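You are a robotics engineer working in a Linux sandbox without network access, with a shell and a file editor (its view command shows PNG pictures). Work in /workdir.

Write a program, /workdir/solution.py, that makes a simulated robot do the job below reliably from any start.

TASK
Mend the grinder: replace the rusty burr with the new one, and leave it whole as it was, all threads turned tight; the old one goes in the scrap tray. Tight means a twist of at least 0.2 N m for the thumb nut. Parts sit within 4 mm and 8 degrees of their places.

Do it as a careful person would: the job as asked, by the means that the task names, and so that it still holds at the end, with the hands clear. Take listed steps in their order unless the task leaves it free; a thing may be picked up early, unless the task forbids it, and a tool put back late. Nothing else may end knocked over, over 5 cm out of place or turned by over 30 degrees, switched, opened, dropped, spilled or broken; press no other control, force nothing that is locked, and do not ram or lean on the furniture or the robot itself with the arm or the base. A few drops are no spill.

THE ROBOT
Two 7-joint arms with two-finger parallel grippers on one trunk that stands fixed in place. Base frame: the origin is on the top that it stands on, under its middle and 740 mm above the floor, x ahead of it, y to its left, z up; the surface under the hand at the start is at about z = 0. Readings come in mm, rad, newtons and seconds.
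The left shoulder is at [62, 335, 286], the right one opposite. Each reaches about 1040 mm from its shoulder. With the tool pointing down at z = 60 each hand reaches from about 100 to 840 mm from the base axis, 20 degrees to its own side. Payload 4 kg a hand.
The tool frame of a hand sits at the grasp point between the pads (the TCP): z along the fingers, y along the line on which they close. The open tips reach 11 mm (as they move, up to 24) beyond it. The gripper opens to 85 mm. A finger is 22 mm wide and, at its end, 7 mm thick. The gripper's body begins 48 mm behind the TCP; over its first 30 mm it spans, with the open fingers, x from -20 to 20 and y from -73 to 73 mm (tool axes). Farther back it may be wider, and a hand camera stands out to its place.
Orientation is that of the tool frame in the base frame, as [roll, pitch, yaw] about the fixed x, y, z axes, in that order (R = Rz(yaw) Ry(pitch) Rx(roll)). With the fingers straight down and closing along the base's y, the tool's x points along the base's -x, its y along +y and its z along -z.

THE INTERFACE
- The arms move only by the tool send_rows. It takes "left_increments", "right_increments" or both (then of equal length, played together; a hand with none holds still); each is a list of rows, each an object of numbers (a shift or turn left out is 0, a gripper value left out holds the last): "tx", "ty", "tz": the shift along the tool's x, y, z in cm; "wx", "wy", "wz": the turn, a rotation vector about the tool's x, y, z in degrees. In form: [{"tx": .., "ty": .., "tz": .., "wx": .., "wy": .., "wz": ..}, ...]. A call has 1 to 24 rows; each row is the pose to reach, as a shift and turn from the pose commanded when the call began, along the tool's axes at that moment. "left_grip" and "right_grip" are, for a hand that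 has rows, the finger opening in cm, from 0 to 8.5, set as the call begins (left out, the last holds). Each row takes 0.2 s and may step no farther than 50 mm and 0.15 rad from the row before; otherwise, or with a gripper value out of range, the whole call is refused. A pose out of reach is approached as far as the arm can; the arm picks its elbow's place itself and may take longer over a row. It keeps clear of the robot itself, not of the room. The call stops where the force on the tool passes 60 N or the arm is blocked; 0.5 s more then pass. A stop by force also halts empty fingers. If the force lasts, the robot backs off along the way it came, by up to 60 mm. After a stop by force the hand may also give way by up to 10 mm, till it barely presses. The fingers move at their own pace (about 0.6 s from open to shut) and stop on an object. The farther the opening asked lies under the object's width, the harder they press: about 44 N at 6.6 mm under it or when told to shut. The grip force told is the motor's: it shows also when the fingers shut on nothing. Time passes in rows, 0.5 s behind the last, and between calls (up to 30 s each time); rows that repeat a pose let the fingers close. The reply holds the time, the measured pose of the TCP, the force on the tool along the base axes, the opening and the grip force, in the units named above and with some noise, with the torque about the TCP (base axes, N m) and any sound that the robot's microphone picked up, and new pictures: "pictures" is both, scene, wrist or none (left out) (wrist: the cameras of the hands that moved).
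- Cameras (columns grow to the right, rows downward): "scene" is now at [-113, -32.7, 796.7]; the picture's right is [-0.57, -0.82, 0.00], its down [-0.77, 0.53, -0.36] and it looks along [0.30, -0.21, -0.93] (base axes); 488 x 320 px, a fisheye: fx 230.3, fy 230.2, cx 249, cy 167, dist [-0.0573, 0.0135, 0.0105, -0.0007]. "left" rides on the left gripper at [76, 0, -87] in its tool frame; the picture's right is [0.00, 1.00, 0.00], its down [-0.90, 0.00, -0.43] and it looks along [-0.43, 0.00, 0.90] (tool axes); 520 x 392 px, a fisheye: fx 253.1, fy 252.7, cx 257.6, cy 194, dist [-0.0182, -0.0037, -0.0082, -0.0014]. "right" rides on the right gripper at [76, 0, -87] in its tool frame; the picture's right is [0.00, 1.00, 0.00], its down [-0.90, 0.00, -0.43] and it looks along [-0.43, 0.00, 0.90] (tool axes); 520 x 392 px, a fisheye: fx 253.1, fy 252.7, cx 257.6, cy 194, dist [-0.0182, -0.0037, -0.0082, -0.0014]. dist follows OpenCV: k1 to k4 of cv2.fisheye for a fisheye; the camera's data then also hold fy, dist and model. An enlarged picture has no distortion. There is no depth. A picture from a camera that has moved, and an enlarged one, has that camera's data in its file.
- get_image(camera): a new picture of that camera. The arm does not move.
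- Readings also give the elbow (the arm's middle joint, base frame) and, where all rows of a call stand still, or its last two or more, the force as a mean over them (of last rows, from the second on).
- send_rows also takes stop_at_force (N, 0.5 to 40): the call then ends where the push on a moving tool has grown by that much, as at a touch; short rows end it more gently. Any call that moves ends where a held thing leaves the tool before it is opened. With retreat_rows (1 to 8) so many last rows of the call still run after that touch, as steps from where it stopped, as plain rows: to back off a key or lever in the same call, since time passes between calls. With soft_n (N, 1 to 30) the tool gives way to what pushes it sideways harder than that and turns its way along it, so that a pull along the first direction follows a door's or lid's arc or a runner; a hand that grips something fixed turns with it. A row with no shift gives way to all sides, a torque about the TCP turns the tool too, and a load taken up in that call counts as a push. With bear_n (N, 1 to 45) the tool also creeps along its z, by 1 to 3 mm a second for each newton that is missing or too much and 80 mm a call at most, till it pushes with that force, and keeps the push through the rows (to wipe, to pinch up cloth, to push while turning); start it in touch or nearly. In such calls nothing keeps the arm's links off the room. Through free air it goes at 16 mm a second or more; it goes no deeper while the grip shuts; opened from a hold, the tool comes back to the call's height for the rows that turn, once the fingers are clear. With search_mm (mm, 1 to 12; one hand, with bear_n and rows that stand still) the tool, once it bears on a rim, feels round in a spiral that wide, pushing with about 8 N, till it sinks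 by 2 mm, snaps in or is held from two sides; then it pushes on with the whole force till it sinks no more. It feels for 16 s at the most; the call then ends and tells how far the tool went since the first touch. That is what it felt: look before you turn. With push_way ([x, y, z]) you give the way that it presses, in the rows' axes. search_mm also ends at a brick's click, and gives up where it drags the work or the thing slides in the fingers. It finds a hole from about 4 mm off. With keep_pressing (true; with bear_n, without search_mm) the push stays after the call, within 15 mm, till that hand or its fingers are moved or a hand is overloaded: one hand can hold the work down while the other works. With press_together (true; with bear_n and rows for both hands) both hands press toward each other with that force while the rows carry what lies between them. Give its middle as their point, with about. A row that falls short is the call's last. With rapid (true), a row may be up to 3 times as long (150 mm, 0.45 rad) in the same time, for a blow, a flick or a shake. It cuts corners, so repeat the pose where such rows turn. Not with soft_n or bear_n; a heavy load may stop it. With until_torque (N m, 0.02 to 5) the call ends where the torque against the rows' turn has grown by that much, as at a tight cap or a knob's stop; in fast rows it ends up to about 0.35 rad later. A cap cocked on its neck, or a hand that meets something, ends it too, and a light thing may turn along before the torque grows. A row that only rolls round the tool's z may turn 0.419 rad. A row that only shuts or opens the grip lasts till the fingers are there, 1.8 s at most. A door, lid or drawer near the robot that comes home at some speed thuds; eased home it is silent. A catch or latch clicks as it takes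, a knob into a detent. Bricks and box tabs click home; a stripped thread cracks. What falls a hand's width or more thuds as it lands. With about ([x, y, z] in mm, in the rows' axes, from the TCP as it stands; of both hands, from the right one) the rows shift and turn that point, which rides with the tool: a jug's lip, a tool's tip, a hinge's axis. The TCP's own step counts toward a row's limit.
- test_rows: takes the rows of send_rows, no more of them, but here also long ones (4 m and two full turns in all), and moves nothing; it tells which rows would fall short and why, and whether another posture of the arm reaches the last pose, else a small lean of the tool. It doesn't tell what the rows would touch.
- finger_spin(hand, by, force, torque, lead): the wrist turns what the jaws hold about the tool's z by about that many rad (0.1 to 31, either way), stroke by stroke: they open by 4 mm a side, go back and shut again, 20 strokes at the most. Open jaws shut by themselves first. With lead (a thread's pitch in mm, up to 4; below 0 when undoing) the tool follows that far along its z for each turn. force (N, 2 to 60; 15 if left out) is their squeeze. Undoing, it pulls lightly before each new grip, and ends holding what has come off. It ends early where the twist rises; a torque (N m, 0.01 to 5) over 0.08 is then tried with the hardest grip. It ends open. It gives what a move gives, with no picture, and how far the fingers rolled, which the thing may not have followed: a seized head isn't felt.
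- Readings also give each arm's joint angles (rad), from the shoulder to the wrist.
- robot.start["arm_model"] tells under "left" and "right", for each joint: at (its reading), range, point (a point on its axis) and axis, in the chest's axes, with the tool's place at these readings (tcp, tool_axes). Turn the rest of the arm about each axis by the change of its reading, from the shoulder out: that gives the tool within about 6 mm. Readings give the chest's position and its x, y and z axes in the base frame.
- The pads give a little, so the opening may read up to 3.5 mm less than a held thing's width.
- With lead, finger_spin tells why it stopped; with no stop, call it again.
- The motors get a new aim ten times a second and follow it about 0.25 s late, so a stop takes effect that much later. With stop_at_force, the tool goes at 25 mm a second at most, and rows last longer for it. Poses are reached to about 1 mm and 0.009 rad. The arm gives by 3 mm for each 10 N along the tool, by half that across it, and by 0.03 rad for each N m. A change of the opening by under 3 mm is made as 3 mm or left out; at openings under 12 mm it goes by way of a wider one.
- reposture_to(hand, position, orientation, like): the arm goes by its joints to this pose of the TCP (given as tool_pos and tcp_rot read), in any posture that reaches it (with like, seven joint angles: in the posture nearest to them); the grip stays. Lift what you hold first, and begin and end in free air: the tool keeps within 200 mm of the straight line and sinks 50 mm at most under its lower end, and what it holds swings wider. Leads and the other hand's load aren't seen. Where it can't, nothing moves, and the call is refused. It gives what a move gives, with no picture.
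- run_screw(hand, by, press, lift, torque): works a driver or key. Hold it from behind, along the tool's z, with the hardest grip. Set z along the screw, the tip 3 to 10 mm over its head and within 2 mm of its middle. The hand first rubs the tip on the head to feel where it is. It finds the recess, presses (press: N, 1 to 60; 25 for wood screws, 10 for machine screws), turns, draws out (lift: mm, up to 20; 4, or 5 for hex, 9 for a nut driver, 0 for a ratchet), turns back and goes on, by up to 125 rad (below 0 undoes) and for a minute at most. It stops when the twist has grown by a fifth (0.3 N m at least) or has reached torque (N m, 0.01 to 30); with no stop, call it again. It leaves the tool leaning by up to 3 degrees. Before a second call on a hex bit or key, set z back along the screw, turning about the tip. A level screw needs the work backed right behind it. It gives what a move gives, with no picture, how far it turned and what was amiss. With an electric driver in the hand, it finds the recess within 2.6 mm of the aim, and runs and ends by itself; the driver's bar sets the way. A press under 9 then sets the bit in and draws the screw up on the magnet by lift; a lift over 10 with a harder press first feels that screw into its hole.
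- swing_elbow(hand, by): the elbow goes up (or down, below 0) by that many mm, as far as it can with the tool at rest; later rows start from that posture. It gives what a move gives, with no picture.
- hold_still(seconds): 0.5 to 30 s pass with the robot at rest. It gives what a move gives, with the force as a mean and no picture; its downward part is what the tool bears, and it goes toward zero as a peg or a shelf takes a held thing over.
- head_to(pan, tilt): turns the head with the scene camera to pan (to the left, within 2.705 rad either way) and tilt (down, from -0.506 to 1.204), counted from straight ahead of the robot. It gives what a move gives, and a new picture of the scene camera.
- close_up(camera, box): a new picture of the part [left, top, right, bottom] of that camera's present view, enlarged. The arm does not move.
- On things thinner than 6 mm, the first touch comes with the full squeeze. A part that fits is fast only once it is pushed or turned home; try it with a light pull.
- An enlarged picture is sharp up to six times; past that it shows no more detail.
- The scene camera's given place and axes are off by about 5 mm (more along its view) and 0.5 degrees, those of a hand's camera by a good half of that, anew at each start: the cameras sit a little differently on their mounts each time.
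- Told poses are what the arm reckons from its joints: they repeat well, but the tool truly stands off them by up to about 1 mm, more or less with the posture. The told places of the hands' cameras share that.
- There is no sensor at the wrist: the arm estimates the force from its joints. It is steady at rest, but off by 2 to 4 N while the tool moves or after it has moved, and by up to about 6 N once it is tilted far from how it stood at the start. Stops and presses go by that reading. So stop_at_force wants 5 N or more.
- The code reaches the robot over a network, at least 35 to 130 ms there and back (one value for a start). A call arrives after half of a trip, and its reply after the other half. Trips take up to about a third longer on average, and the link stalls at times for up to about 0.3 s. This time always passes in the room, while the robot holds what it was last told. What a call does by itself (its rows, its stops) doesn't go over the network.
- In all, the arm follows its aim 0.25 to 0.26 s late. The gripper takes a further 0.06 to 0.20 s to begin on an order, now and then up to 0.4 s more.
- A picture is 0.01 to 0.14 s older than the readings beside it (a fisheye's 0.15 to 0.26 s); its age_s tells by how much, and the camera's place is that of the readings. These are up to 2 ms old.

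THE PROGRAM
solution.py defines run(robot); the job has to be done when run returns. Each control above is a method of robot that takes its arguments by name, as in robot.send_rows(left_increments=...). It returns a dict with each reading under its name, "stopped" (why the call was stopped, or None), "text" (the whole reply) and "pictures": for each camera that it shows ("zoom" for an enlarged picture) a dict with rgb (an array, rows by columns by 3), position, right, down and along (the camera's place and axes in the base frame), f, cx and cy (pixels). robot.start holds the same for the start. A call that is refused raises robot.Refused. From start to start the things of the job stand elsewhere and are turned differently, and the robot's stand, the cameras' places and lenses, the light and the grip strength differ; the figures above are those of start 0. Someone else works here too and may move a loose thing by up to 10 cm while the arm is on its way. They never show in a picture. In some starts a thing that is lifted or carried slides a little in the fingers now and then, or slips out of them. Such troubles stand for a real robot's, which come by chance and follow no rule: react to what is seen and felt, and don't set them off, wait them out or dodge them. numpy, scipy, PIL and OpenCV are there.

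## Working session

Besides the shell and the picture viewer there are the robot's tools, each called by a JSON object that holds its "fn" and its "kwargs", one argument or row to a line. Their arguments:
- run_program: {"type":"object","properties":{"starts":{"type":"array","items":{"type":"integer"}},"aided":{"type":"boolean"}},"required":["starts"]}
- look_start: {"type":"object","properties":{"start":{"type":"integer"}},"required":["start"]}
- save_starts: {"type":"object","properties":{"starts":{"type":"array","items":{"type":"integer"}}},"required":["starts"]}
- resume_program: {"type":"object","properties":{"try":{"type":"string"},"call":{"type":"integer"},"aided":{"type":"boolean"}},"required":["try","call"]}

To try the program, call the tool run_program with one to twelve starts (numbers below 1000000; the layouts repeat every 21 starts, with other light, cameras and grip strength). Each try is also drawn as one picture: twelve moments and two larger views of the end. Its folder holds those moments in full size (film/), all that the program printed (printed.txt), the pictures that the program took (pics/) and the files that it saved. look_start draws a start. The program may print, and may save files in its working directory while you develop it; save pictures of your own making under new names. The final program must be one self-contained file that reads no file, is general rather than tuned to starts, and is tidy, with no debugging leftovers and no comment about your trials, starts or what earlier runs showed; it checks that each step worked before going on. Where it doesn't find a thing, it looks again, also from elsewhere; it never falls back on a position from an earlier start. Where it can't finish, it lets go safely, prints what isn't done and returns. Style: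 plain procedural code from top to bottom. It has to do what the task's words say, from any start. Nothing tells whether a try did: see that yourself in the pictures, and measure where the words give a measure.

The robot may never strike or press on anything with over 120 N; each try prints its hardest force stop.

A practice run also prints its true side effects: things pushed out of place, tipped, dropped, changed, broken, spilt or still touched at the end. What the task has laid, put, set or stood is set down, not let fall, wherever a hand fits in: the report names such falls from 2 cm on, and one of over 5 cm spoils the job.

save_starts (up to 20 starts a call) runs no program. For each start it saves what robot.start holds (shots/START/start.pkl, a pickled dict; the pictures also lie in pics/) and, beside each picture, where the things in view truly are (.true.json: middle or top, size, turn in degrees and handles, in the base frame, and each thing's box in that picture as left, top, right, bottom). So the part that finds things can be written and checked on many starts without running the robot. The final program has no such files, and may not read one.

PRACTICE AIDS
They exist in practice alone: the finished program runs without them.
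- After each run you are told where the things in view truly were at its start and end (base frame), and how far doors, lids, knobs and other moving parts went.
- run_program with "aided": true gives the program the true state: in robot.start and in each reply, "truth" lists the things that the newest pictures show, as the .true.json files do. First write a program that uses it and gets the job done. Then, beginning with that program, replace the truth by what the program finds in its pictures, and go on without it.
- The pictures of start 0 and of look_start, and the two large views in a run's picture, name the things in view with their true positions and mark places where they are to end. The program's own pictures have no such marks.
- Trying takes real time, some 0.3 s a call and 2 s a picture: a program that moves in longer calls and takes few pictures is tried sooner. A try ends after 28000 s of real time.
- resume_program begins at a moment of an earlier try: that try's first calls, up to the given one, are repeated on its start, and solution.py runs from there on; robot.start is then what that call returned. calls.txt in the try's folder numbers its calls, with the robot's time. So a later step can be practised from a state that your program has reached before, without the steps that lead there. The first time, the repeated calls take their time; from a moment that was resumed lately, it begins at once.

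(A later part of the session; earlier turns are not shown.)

```bash
cd /workdir/runs; for s in 4 5 8 9; do echo == $s; grep -E "new burr|search" 016_start$s/log.txt | cut -c1-150 | head -9; done; echo == 3; head -16 016_start3/log.txt | cut -c1-150 | grep -E "body"; echo == 7; grep -vE "unreachable|feel" 016_start7/log.txt | cut -c1-170 | sed -n '/bring(new burr/,$p' | head -14;  grep -E "fit (leaflet|new burr) scene|\* " 016_start7/log.txt | cut -c1-170 | head
```

```text
== 4
  16.0 #14     fit new burr scene[14] q=0.12 e=0.12 c=0.99 [553.7, -292.0, -0.6] h-3 t0.1 [true d[89.7, -447.0, -0.6] h-59 t0]
  16.0 #15     fit new burr scene[15] q=0.13 e=0.13 c=0.98 [555.4, -292.6, -0.8] h-3 t0.1 [true d[91.4, -447.6, -0.8] h-59 t0]
  16.0 #16     fit new burr scene[16] q=0.14 e=0.14 c=0.90 [634.4, -177.5, 1.3] h2 t0.0 [true d[170.4, -332.5, 1.3] h-59 t0]
  16.0 #17     fit new burr scene[17] q=0.15 e=0.15 c=0.81 [574.8, -166.1, -1.9] h-1 t0.2 [true d[110.8, -321.0, -1.9] h-59 t0]
  16.0 #18     fit new burr scene[18] q=0.21 e=0.21 c=0.76 [406.4, -44.3, 1.9] h0 t0.1 [true d[-57.6, -199.3, 1.9] h-59 t0]
  16.0 #18     search(new burr)
  23.8 #20       search_grinder(new burr)
  27.6 #24       fit new burr left[24] q=0.06 e=0.06 c=1.00 [80.3, 310.1, 0.7] h-4 t0.0 [true d[-383.7, 155.1, 0.7] h-59 t0]
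  27.6 #25       fit new burr left[25] q=0.00 e=0.00 c=0.00 [553.9, -174.1, 0.0] h-0 t0.0 [true d[89.9, -329.1, 0.0] h-59 t0]
== 5
  16.0 #15     fit new burr scene[15] q=0.10 e=0.10 c=1.00 [391.4, -248.5, 6.3] h1 t0.1 [true d[257.4, -269.5, 6.3] h-26 t0]
  16.0 #16     fit new burr scene[16] q=0.11 e=0.11 c=0.64 [310.5, -213.9, 3.1] h2 t0.0 [true d[176.5, -234.9, 3.1] h-26 t0]
  16.0 #17     fit new burr scene[17] q=0.07 e=0.07 c=0.71 [372.9, -154.4, 5.5] h0 t0.0 [true d[238.9, -175.4, 5.5] h-26 t0]
  16.0 #18     fit new burr scene[18] q=0.11 e=0.11 c=0.63 [328.4, -271.7, 3.7] h-0 t0.0 [true d[194.3, -292.7, 3.7] h-26 t0]
  16.0 #19     fit new burr scene[19] q=0.10 e=0.10 c=0.99 [30.9, 319.7, -1.4] h-1 t0.1 [true d[-103.1, 298.7, -1.4] h-26 t0]
  16.0 #19     search(new burr)
  22.8 #21       search_grinder(new burr)
  26.6 #25       fit new burr left[25] q=0.07 e=0.07 c=0.99 [78.7, 302.6, 2.1] h-1 t0.0 [true d[-55.3, 281.6, 2.1] h-26 t0]
  26.6 #26       fit new burr left[26] q=0.11 e=0.11 c=0.84 [563.6, 73.8, -2.6] h2 t0.0 [true d[429.6, 52.8, -2.6] h-26 t0]
== 8
  15.5 #14     fit new burr scene[14] q=0.11 e=0.11 c=0.99 [551.7, -342.7, -4.7] h0 t0.1 [true d[265.7, -311.7, -4.7] h-17 t0]
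  15.5 #15     fit new burr scene[15] q=0.08 e=0.08 c=1.00 [644.8, -370.2, -2.5] h-1 t0.0 [true d[358.8, -339.2, -2.5] h-17 t0]
  15.5 #16     fit new burr scene[16] q=0.16 e=0.16 c=1.00 [542.3, -189.5, 3.6] h2 t0.1 [true d[256.2, -158.6, 3.6] h-17 t0]
  15.5 #17     fit new burr scene[17] q=0.14 e=0.14 c=1.00 [540.5, -189.6, 6.7] h0 t0.1 [true d[254.5, -158.7, 6.7] h-17 t0]
  15.5 #18     fit new burr scene[18] q=0.20 e=0.20 c=0.87 [511.8, 38.4, 1.0] h-3 t0.4 [true d[225.8, 69.3, 1.0] h-17 t0]
  15.5 #18     search(new burr)
  23.1 #20       search_grinder(new burr)
  27.0 #24       fit new burr left[24] q=0.07 e=0.07 c=1.00 [80.3, 314.0, 3.2] h2 t0.0 [true d[-205.7, 345.0, 3.2] h-17 t0]
  27.0 #25       fit new burr left[25] q=0.00 e=0.00 c=0.00 [493.9, -238.1, 0.0] h-0 t0.0 [true d[207.9, -207.1, 0.0] h-17 t0]
== 9
  16.6 #17     search(body)
  38.4 #40     fit new burr scene[40] q=0.09 e=0.09 c=0.87 [344.7, 84.1, 1.8] h1 t0.1 [true d[256.7, -144.9, 1.8] h-10 t0]
  38.4 #41     fit new burr scene[41] q=0.18 e=0.18 c=1.00 [754.8, -348.6, 0.5] h-1 t0.0 [true d[666.8, -577.6, 0.5] h-10 t0]
  38.4 #42     fit new burr scene[42] q=0.16 e=0.16 c=1.00 [757.3, -330.6, -0.2] h-0 t0.0 [true d[669.3, -559.6, -0.2] h-10 t0]
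  38.4 #43     fit new burr scene[43] q=0.14 e=0.14 c=0.98 [748.2, -421.8, 0.2] h-3 t0.0 [true d[660.2, -650.9, 0.2] h-10 t0]
  38.4 #44     fit new burr scene[44] q=0.15 e=0.15 c=0.98 [357.0, 344.0, -0.6] h1 t0.2 [true d[269.0, 115.1, -0.6] h-10 t0]
  38.4 #44     search(new burr)
  42.7 #46       search_grinder(new burr)
  45.9 #50       fit new burr left[50] q=0.07 e=0.07 c=0.99 [75.9, 311.7, 1.8] h-2 t0.0 [true d[-12.1, 82.7, 1.8] h-10 t0]
== 3
  17.1 #11     fit body scene[11] q=0.06 e=0.07 c=0.28 [736.8, 129.7, 6.0] h-0 t0.2 [true d[542.0, -24.1, 6.0] h-113 t0]
  17.1 #12     fit body scene[12] q=0.03 e=0.15 c=0.07 [539.6, 36.5, -1.3] h178 t0.1 [true d[344.5, -117.5, -1.3] h-113 t0]
  17.1 #13     fit body scene[13] q=0.09 e=0.11 c=0.30 [745.3, 256.3, 0.1] h17 t0.0 [true d[550.4, 102.4, 0.1] h-113 t0]
  17.1 #14     fit body scene[14] q=0.14 e=0.19 c=0.25 [813.3, 547.5, 1.9] h34 t0.1 [true d[618.4, 393.4, 1.9] h-113 t0]
  17.1 #15     fit body scene[15] q=0.08 e=0.16 c=0.18 [128.1, -483.3, 5.5] h32 t0.2 [true d[-66.7, -637.1, 5.5] h-113 t0]
  17.1 #15     search(body)
  28.1 #21       fit body scene[21] q=0.06 e=0.08 c=0.28 [737.8, 132.6, 1.8] h6 t0.0 [true d[542.8, -21.4, 1.8] h-113 t0]
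  28.1 #22       fit body scene[22] q=0.03 e=0.15 c=0.07 [539.5, 36.4, -1.2] h179 t0.0 [true d[344.5, -117.6, -1.2] h-113 t0]
  28.1 #23       fit body scene[23] q=0.10 e=0.11 c=0.30 [749.3, 257.5, -1.2] h17 t0.1 [true d[554.3, 103.6, -1.2] h-113 t0]
  28.1 #24       fit body scene[24] q=0.13 e=0.18 c=0.25 [807.3, 543.3, 0.1] h33 t0.1 [true d[612.4, 389.1, 0.1] h-113 t0]
== 7
 246.7 #167  bring(new burr,shaft)
 246.7 #181    plan(new burr,shaft) -> shaft lean 15 twist 11 grip [-5.1, 0.0, 54.0]
 255.6 #184      * send_rows [731.0, 176.8, 366.7] F [-0.8, -1.3, -0.4] w 41.6 ['stops so far: 1', 'stopped in row 5 (left hand): the arm was blocked (hand on something o
 255.6 #184    pick(new burr) -> False w=41.6
 255.6 #198    plan(new burr,shaft) -> shaft lean 15 twist 11 grip [-5.1, 0.0, 54.0]
 257.7 #199      * send_rows [731.6, 177.6, 335.7] F [-0.8, 2.6, 0.3] w 41.6 ['stops so far: 1']
 259.1 #200      * send_rows [729.9, 184.6, 344.3] F [0.8, 2.5, -9.3] w 41.6 ['stops so far: 2', 'stopped in row 4 (left hand): the arm was blocked (hand on something out
 259.1 #200    pick(new burr) -> False w=41.6
 259.1 #214    plan(new burr,shaft) -> shaft lean 15 twist 11 grip [-5.1, 0.0, 54.0]
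 260.7 #215      * send_rows [728.9, 185.5, 355.6] F [0.9, 3.8, -1.5] w 41.6 ['stops so far: 2']
 262.1 #216      * send_rows [718.5, 185.4, 366.5] F [-10.4, 4.0, -10.0] w 41.6 ['stops so far: 3', 'stopped in row 3 (left hand): the arm was blocked (hand on something 
 262.1 #216    pick(new burr) -> False w=41.6
 262.1 #230    plan(new burr,shaft) -> shaft lean 15 twist 11 grip [-5.1, 0.0, 54.0]
 263.7 #231      * send_rows [717.9, 187.8, 374.2] F [-0.9, 1.1, -0.3] w 41.6 ['stops so far: 3']
  16.1 #8      fit leaflet scene[8] q=0.76 e=0.76 c=0.72 [664.3, -33.6, -2.9] h104 t0.1
  16.1 #15     fit new burr scene[15] q=0.35 e=0.35 c=1.00 [775.4, 198.2, -0.6] h-0 t0.0 [true d[635.4, 193.2, -0.6] h-40 t0]
  16.1 #16     fit new burr scene[16] q=0.08 e=0.08 c=1.00 [645.3, -252.3, -0.1] h-0 t0.0 [true d[505.3, -257.3, -0.1] h-40 t0]
  16.1 #17     fit new burr scene[17] q=0.11 e=0.11 c=1.00 [776.9, 264.8, 0.0] h-1 t0.0 [true d[636.9, 259.8, 0.0] h-40 t0]
  16.1 #18     fit new burr scene[18] q=0.14 e=0.14 c=1.00 [671.8, -261.3, -1.0] h1 t0.0 [true d[531.8, -266.3, -1.0] h-40 t0]
  16.1 #19     fit new burr scene[19] q=0.10 e=0.10 c=0.96 [773.2, -420.7, -0.0] h2 t0.0 [true d[633.3, -425.7, -0.0] h-40 t0]
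 171.5 #106    * send_rows [449.4, 239.4, 27.4] F [-2.3, 1.0, 0.7] w 24.3 ["stopped in row 9 (left hand): the force on the tool changed by as much as was asked; the comma
 195.1 #125      * send_rows [416.6, 101.7, 26.1] F [-0.4, 0.3, -1.3] w 22.0 ["stopped in row 9 (left hand): the force on the tool changed by as much as was asked; the co
 255.6 #184      * send_rows [731.0, 176.8, 366.7] F [-0.8, -1.3, -0.4] w 41.6 ['stops so far: 1', 'stopped in row 5 (left hand): the arm was blocked (hand on something o
 257.7 #199      * send_rows [731.6, 177.6, 335.7] F [-0.8, 2.6, 0.3] w 41.6 ['stops so far: 1']
```

```bash
cd /workdir/runs; for s in 0 2 10; do echo == $s; grep -E "lose|search|\* |plan|-> False|set_down|insert" 016_start$s/log.txt | cut -c1-165 | grep -vE "finger_spin" | head -34; done
```

```text
== 0
  16.7 #22     search(new burr)
  27.2 #24       search_grinder(new burr)
 199.6 #160  plan(nut,table) -> table lean 0 twist -10 grip [-0.0, 0.0, 26.7]
 214.2 #169  set_down(table)
 221.6 #174    * send_rows [410.0, 80.9, 27.8] F [0.0, -2.5, 1.1] w 25.2 ["stopped in row 9 (left hand): the force on the tool changed by as much as was asked; the c
 224.2 #189    plan(crank,table) -> table lean 0 twist -51 grip [1.0, 0.0, 25.2]
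 238.6 #198    set_down(table)
 248.2 #213      * send_rows [424.7, 351.3, 25.6] F [1.2, -0.9, 2.4] w 22.0 ["stopped in row 9 (left hand): the force on the tool changed by as much as was asked; th
 251.0 #230    plan(bar,table) -> table lean 0 twist -51 grip [0.0, 0.0, 25.2]
 266.0 #239    set_down(table)
 274.1 #250      * send_rows [309.4, 300.1, 25.1] F [-2.1, 0.3, 1.5] w 22.0 ["stopped in row 9 (left hand): the force on the tool changed by as much as was asked; th
 276.9 #757    plan(old burr,tray) -> tray lean 45 twist -53 grip [-13.9, 0.0, 48.9]
 338.2 #764      * send_rows [260.9, 139.9, 164.4] F [0.9, -2.4, 0.8] w 41.6 ['left hand out of reach, approached as far as the arm can: row 2 (row 2: joint 4, 6 at 
 339.8 #765    pick(old burr) -> False w=41.6
 339.8 #769    plan(old burr,tray) -> tray lean 1 twist 10 grip [-0.0, 0.0, 54.7]
 355.8 #778    set_down(tray)
 366.3 #806      * send_rows [508.4, 160.8, 56.1] F [1.1, -0.4, 1.9] w 20.3 ["stopped in row 9 (left hand): the force on the tool changed by as much as was asked; th
 368.9 #1439   plan(old burr,tray) -> tray lean 45 twist -44 grip [-13.9, 0.0, 48.9]
 443.8 #1446   set_down(tray)
 449.6 #1451     * send_rows [323.4, -154.0, 93.8] F [-0.2, 0.9, -1.4] w 20.3 ['left hand out of reach, approached as far as the arm can: row 1 (row 1: joint 1 at it
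 451.0 #1452     * send_rows [324.0, -153.6, 89.4] F [0.4, -0.9, 0.3] w 20.3 ['left hand out of reach, approached as far as the arm can: row 4 (row 4: joint 1 at its
 460.4 #1468     * send_rows [390.3, -6.6, 52.1] F [0.6, -2.0, 3.1] w 20.3 ["stopped in row 9 (left hand): the force on the tool changed by as much as was asked; the
 463.0 #1747   plan(old burr,tray) -> tray lean 60 twist -67 grip [-14.8, 8.5, 44.8]
 502.4 #1754   set_down(tray)
 505.0 #1757     search(tray)
 532.1 #1781     * send_rows [327.0, -149.1, 48.9] F [-0.7, -1.6, 0.6] w 22.0 ["stopped in row 9 (left hand): the force on the tool changed by as much as was asked; 
 534.7 #1786   plan(new burr,shaft) -> shaft lean 0 twist -3 grip [0.0, 0.0, 54.7]
 547.3 #1793   insert()
 564.4 #1804     * send_rows [260.6, 123.5, 150.1] F [0.6, -1.1, 2.7] w 21.2 ["stopped in row 12 (left hand): the force on the tool changed by as much as was asked; 
 567.6 #1810   insert() -> True
 567.6 #1812   plan(bar,shaft) -> shaft lean 0 twist -51 grip [0.0, 0.0, 25.2]
 579.7 #1819   insert()
 592.2 #1829     * send_rows [259.9, 124.3, 167.8] F [1.0, -0.1, 1.5] w 22.0 ["stopped in row 16 (left hand): the force on the tool changed by as much as was asked; 
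 595.2 #1835   insert() -> True
== 2
  16.9 #15     search(body)
  38.8 #40     search(new burr)
  44.0 #42       search_grinder(new burr)
 183.4 #125  plan(nut,table) -> table lean 0 twist -7 grip [-0.0, 0.0, 26.7]
 198.5 #134  set_down(table)
 206.7 #139    * send_rows [170.1, -60.9, 26.4] F [-0.4, 0.0, 1.0] w 25.9 ["stopped in row 9 (left hand): the force on the tool changed by as much as was asked; the 
 209.4 #144    plan(crank,table) -> table lean 0 twist -28 grip [1.0, 0.0, 25.2]
 221.6 #153      * send_rows [204.9, 109.9, 193.4] F [-0.2, 0.7, -0.2] w 5.5 ['stopped in row 6 (left hand): the held thing left the tool; the commanded pose is now 
 221.6 #153      lose(crank) -> [205.0, 110.0, 168.0]
 221.6 #153    pick(crank) -> False w=5.5
 221.6 #153    search(crank)
 224.8 #155      search_grinder(crank)
 226.8 #162    plan(crank,table) -> table lean 1 twist -28 grip [1.0, 0.0, 25.2]
 239.0 #171    set_down(table)
 246.6 #176      * send_rows [340.2, 269.0, 25.2] F [-0.8, 1.0, 0.4] w 22.1 ["stopped in row 9 (left hand): the force on the tool changed by as much as was asked; th
 249.4 #181    plan(bar,table) -> table lean 0 twist -28 grip [0.0, 0.0, 25.2]
 262.6 #190    set_down(table)
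 271.5 #195      * send_rows [469.4, 340.7, 26.0] F [0.3, -1.3, -0.8] w 22.1 ["stopped in row 9 (left hand): the force on the tool changed by as much as was asked; t
 274.3 #200    plan(old burr,tray) -> tray lean 0 twist 2 grip [-0.0, 0.0, 54.7]
 290.8 #209    set_down(tray)
 302.2 #220    plan(new burr,shaft) -> shaft lean 0 twist 14 grip [0.0, 0.0, 54.7]
 313.4 #227    insert()
 333.5 #244    insert() -> True
 333.5 #246    plan(bar,shaft) -> shaft lean 0 twist -29 grip [0.0, 0.0, 25.2]
 347.4 #253    insert()
 349.5 #255      * send_rows [462.4, 317.9, 223.9] F [0.3, 1.2, 0.5] w 0.0 ['heard: thud', 'stopped in row 7 (left hand): the held thing left the tool; the commanded
 349.5 #255      lose(bar) -> [463.0, 319.0, 199.0]
 349.5 #255    insert() -> False
 349.5 #255    search(bar)
 352.7 #257      search_grinder(bar)
 360.6 #268    plan(bar,shaft) -> shaft lean 0 twist -24 grip [0.0, 0.0, 25.2]
 371.9 #275    insert()
 385.4 #285      * send_rows [204.9, 109.2, 173.2] F [0.0, -0.8, 2.4] w 22.1 ["stopped in row 16 (left hand): the force on the tool changed by as much as was asked; 
 388.4 #291    insert() -> True
== 10
  16.3 #17     search(body)
 170.1 #114  plan(nut,table) -> table lean 0 twist -7 grip [-0.0, 0.0, 26.7]
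 184.5 #123  set_down(table)
 195.6 #144    plan(crank,table) -> table lean 0 twist -52 grip [1.0, 0.0, 25.2]
 209.7 #153    set_down(table)
 218.0 #163      * send_rows [317.4, 425.7, 26.3] F [-1.3, -0.6, 1.5] w 22.1 ["stopped in row 9 (left hand): the force on the tool changed by as much as was asked; t
 220.6 #174    plan(bar,table) -> table lean 0 twist -53 grip [0.0, 0.0, 25.2]
 234.9 #183    set_down(table)
 247.8 #778    plan(old burr,tray) -> tray lean 45 twist -55 grip [-13.9, 0.0, 48.9]
 319.1 #787    set_down(tray)
 328.3 #800      * send_rows [303.6, 353.3, 85.8] F [0.1, -0.3, 0.6] w 21.6 ['left hand out of reach, approached as far as the arm can: row 1 (row 1: joint 4, 7 at i
 330.7 #801      * send_rows [304.1, 353.9, 70.0] F [-1.3, 1.0, 1.7] w 21.6 ['left hand out of reach, approached as far as the arm can: row 9 (row 9: joint 4, 7 at i
 340.0 #814      * send_rows [316.6, 351.5, 50.1] F [0.3, 0.1, 3.6] w 21.6 ["stopped in row 9 (left hand): the force on the tool changed by as much as was asked; the
 342.6 #1148   plan(old burr,tray) -> table lean 0 twist 25 grip [-0.0, -0.0, 54.7]
 380.5 #1150     * send_rows [311.4, 345.6, 141.7] F [-0.7, -0.2, -0.7] w 42.0 ['left hand out of reach, approached as far as the arm can: row 14 (row 14: joint 3, 4
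 380.5 #1150   pick(old burr) -> False w=42.0
 380.5 #1585   plan(old burr,tray) -> table lean 0 twist 25 grip [-0.0, -0.0, 54.7]
 434.4 #1592   set_down(table)
 441.8 #1608     * send_rows [309.6, 340.0, 54.6] F [-0.2, 1.0, 1.9] w 22.1 ["stopped in row 9 (left hand): the force on the tool changed by as much as was asked; th
 444.4 #1906   plan(old burr,tray) -> tray lean 45 twist 3 grip [-0.0, 18.2, 53.2]
 484.1 #1913   set_down(tray)
 499.5 #1979   plan(new burr,shaft) -> shaft lean 30 twist 73 grip [9.8, 0.0, 52.1]
 516.1 #1986   insert()
 530.1 #1996     * send_rows [313.1, 193.5, 183.2] F [0.8, 2.3, 1.5] w 22.1 ["stopped in row 23 (left hand): the force on the tool changed by as much as was asked; t
 543.3 #2008     * send_rows [314.4, 193.3, 215.9] F [-1.1, 1.4, 2.6] w 22.1 ["stopped in row 10 (left hand): the force on the tool changed by as much as was asked; 
 560.9 #2021     * send_rows [313.6, 194.2, 148.2] F [-2.3, 0.8, 1.8] w 22.1 ["stopped in row 12 (left hand): the force on the tool changed by as much as was asked; 
 564.4 #2027   insert() -> True
 564.4 #2029   plan(bar,shaft) -> shaft lean 0 twist -53 grip [0.0, 0.0, 25.2]
 578.0 #2036   insert()
 591.2 #2046     * send_rows [305.3, 197.5, 168.2] F [-0.9, -0.4, 3.6] w 22.1 ["stopped in row 16 (left hand): the force on the tool changed by as much as was asked;
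 594.4 #2052   insert() -> True
 594.4 #2054   plan(crank,shaft) -> shaft lean 0 twist -59 grip [1.0, 0.0, 25.2]
 607.0 #2061   insert()
 619.0 #2071     * send_rows [305.4, 197.1, 177.4] F [0.7, 0.4, 1.6] w 22.1 ["stopped in row 12 (left hand): the force on the tool changed by as much as was asked; t
```

```bash
cd /workdir && ls && wc -l src/*.py dev/*.py && cat dev/mk.sh && cat src/a_geometry.py src/b_shapes.py
```

```text
dev
pics
runs
shots
solution.py
src
start0
    79 src/a_geometry.py
   117 src/b_shapes.py
   204 src/c_vision.py
   177 src/d_motion.py
   267 src/e_finding.py
   379 src/f_job.py
    65 dev/ba.py
    75 dev/base.py
    86 dev/core0.py
    75 dev/dimfit.py
    76 dev/dimfit2.py
    79 dev/dimfit3.py
    27 dev/dims.py
    38 dev/lab.py
   177 dev/m0.py
    18 dev/mont.py
    20 dev/rect.py
    18 dev/t1.py
    14 dev/t2.py
     9 dev/t3.py
    71 dev/z_dev.py
  2071 total
#!/bin/sh
cd /workdir; cat src/[a-y]_*.py > solution.py
[ "$1" = final ] || cat dev/z_dev.py >> solution.py
python3 -c "import ast;ast.parse(open('/workdir/solution.py').read())" && wc -l solution.py
"""Replace the rusty burr of a hand coffee grinder with the new one.

Things are found by fitting the edges of simple solid models to camera pictures.
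Poses are 4 x 4 matrices in the base frame; lengths are in mm and angles in degrees.
"""
from types import SimpleNamespace

import cv2
import numpy as np
from numpy.linalg import inv, norm
from scipy.spatial import ConvexHull
from scipy.spatial.transform import Rotation

S = SimpleNamespace()  # what is known of the robot and the table


# ---------------------------------------------------------------- poses

def shift(x=0.0, y=0.0, z=0.0):
    T = np.eye(4)
    T[:3, 3] = x, y, z
    return T


def turn(axis, degrees):
    T = np.eye(4)
    c, s = np.cos(np.radians(degrees)), np.sin(np.radians(degrees))
    i, j = {"x": (1, 2), "y": (2, 0), "z": (0, 1)}[axis]
    T[i, i], T[i, j], T[j, i], T[j, j] = c, -s, s, c
    return T


def nudge(step):
    """The motion given by a shift and a rotation vector in radians."""
    T = shift(*step[:3])
    T[:3, :3] = Rotation.from_rotvec(step[3:]).as_matrix()
    return T


def apply(T, points):
    return np.asarray(points, float) @ T[:3, :3].T + T[:3, 3]


def unit(vectors):
    return vectors / np.maximum(norm(vectors, axis=-1, keepdims=True), 1e-9)


def wrap(degrees):
    return (degrees + 180) % 360 - 180


def heading(T):
    """The turn about the vertical, for things and for hands alike."""
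    return np.degrees(np.arctan2(-T[0, 1], T[1, 1]))


def tilt(T):
    return np.degrees(np.arccos(np.clip(T[2, 2], -1, 1)))


def gap(A, B):
    """The distance and the angle between two poses."""
    cosine = (np.trace(A[:3, :3].T @ B[:3, :3]) - 1) / 2
    return norm(A[:3, 3] - B[:3, 3]), np.degrees(np.arccos(np.clip(cosine, -1, 1)))


def blend(A, B, share):
    between = Rotation.from_matrix(A[:3, :3].T @ B[:3, :3]).as_rotvec()
    return shift(*(B[:3, 3] - A[:3, 3]) * share) @ A @ nudge(np.r_[0, 0, 0, between * share])


def grid(*axes):
    return np.stack(np.meshgrid(*axes, indexing="ij"), -1).reshape(-1, len(axes))


def thinned(items, count):
    return items[np.linspace(0, len(items) - 1, min(count, len(items))).astype(int)]


# ---------------------------------------------------------------- models of the things
# A solid is a convex stack of level polygons; a loop is one polygon on a face.

def lathe(profile, corners=32, x=0.0):
    angles = np.arange(corners) * 2 * np.pi / corners
    return np.array([[(x + r * np.cos(a), r * np.sin(a), z) for a in angles] for r, z in profile])


def prism(half, low, high):
    corners = list(half) + [(x, -y) for x, y in half[::-1]]
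    return np.array([[(x, y, z) for x, y in corners] for z in (low, high)], float)


def block(x, y, low, high, cut=0.0):
    return prism([(x, y - cut), (x - cut, y), (cut - x, y), (-x, y - cut)] if cut else [(x, y), (-x, y)], low, high)


def circle(radius, z, x=0.0, facing=1):
    return lathe([(radius, z)], 48 if radius > 20 else 24, x)[0], facing


def walls(outer, thickness):
    """The hollow of a solid, as one slab for each of its sides."""
    inner = outer - thickness * unit(outer * [1, 1, 0])
    count = outer.shape[1]
    return [np.stack([outer[:, i], outer[:, (i + 1) % count], inner[:, (i + 1) % count], inner[:, i]], 1)
            for i in range(count)]


def faces(solid):
    """The bounding planes of a solid, and its edges as (start, end, normal, normal)."""
    count = solid.shape[1]
    onward = np.roll(solid, -1, 1)
    sides = unit(np.cross(onward[1:] - solid[:-1], solid[1:] - onward[:-1]))
    normals = np.concatenate([np.tile([0, 0, -1], (1, count, 1)), sides, np.tile([0, 0, 1], (1, count, 1))])
    level = np.concatenate([solid, onward, normals[:-1], normals[1:]], 2)
    rising = np.concatenate([solid[:-1], solid[1:], sides, np.roll(sides, 1, 1)], 2)
    planes = np.dstack([sides, -(sides * solid[:-1]).sum(2)]).reshape(-1, 4)
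    caps = [(0, 0, -1, solid[0, 0, 2]), (0, 0, 1, -solid[-1, 0, 2])]
    return np.vstack([planes, caps]), np.vstack([level.reshape(-1, 12), rising.reshape(-1, 12)])


def skin(solid, spacing):
    """Points spread evenly over a solid, each followed by its normal."""
    hull = ConvexHull(solid.reshape(-1, 3))
    a, b, c = hull.points[hull.simplices].transpose(1, 0, 2)
    areas = np.cumsum(norm(np.cross(b - a, c - a), axis=1)) / 2
    facet = np.searchsorted(areas, np.arange(0, areas[-1], spacing ** 2))
    u, v = np.random.default_rng(0).random((2, len(facet), 1))
    points = a[facet] + np.sqrt(u) * (b[facet] - a[facet] + v * (c[facet] - b[facet]))
    return np.hstack([points, hull.equations[facet, :3]])


def shape(spacing, drawn, plain=(), loops=()):
    """A model from (solid, colour) pairs whose edges are drawn or plain, and from loops."""
    solids = list(drawn) + list(plain)
    edges = [faces(solid)[1] for solid, _ in drawn]
    edges += [np.hstack([loop, np.roll(loop, -1, 0), np.tile([0, 0, facing], (len(loop), 2))]) for loop, facing in loops]
    edges = np.vstack(edges)
    counts = np.ceil(norm(edges[:, 3:6] - edges[:, :3], axis=1) / spacing).astype(int)
    along = np.concatenate([(np.arange(count) + 0.5) / count for count in counts])[:, None]
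    start, end, first, second = np.split(np.repeat(edges, counts, 0), 4, 1)
    bend = (first * second).sum(1)
    skins = [skin(solid, 2 * spacing) for solid, _ in solids]
    corners = np.vstack([solid.reshape(-1, 3) for solid, _ in solids])
    middle = (corners.min(0) + corners.max(0)) / 2
    return SimpleNamespace(
        points=start + (end - start) * along, tangents=unit(end - start), normals=np.stack([first, second]),
        sharp=(bend < 0.8) | (bend == 1), planes=[faces(solid)[0] for solid, _ in solids], skin=np.vstack(skins),
        colours=np.repeat([COLOURS.index(colour) for _, colour in solids], [len(points) for points in skins]),
        corners=corners, middle=middle, radius=norm(corners - middle, axis=1).max())


def burr_shape(colour):
    cone, hub = lathe([(19.5, 0), (19.5, 5.6), (11, 21.2)], 24), lathe([(11, 21.2), (11, 48)])
    return shape(1.2, [(cone, colour), (hub, colour)], loops=[circle(5.6, 48), circle(5.6, 0, facing=-1)])


def body_shape():
    box = [block(65, 65, 0, 8), block(55, 55, 8, 78), block(63, 63, 78, 83.4)]
    posts = [lathe([(5.5, 84), (7.9, 143)], 24, x) for x in (-56, 56)]
    pins = [lathe([(3.5, 143), (3.5, 150), (2.25, 152)], 16, x) for x in (-56, 56)]
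    shaft = [lathe([(5, 94), (5, 152)], 24), block(3.5, 3.5, 152, 160.7), lathe([(3.1, 160.7), (3.1, 174), (2.1, 176)], 16)]
    hopper = walls(lathe([(30, 94), (53, 123.7)], 16), 3) + [lathe([(30, 84), (30, 93.9)], 16)]
    drawn = [(solid, "brown") for solid in box] + [(solid, "dark") for solid in posts] + [(solid, "steel") for solid in pins + shaft]
    return shape(2.0, drawn, [(solid, "dark") for solid in hopper], [circle(53, 124), circle(26, 94)])


def tray_shape():
    rim = block(65, 50, 4, 25, 5)
    return shape(3.0, [], [(solid, "grey") for solid in walls(rim, 3) + [block(65, 50, 0, 4, 5)]],
                 [(rim[1], 1), (block(62, 47, 4, 25, 4)[1], 1)])


def leaflet_shape():
    board = np.array([block(210, 3, z, z)[0] + [0, y, 0] for y, z in ((-90, 0), (45, 265))])
    stand = np.array([block(200, half, z, z)[0] + [0, y, 0] for half, y, z in ((88, 8, 0), (3, 45, 255))])
    return shape(6.0, [(board, "white")], [(stand, "white")])


COLOURS = ["dark", "grey", "white", "steel", "brown", "red", "brass", "wood"]
SHAPES = {
    "body": body_shape(),
    "old burr": burr_shape("brown"),
    "new burr": burr_shape("steel"),
    "bar": shape(1.5, [(block(66, 11, 0, 10, 5), "dark")],
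                 loops=[circle(r, z, x, facing) for r, x in ((4.25, -56), (5.75, 0), (4.25, 56)) for z, facing in ((0, -1), (10, 1))]),
    "crank": shape(1.5, [(prism([(90, 6.9), (8, 10.95), (-6, 10.95), (-10.9, 6)], 0, 8.95), "red"),
                         (lathe([(5, 9), (11.8, 26), (12, 34), (6, 41)], 24, 83), "wood")],
                   loops=[(block(4.2, 4.2, z, z)[0], facing) for z, facing in ((0, -1), (9, 1))]),
    "nut": shape(1.0, [(lathe([(13, 0), (13, 15)], 12), "brass")], [(lathe([(11, 15), (9, 20), (0.1, 23)], 24), "brass")],
                 [circle(11, 15), circle(9, 20)]),
    "tray": tray_shape(),
    "leaflet": leaflet_shape(),
}
```

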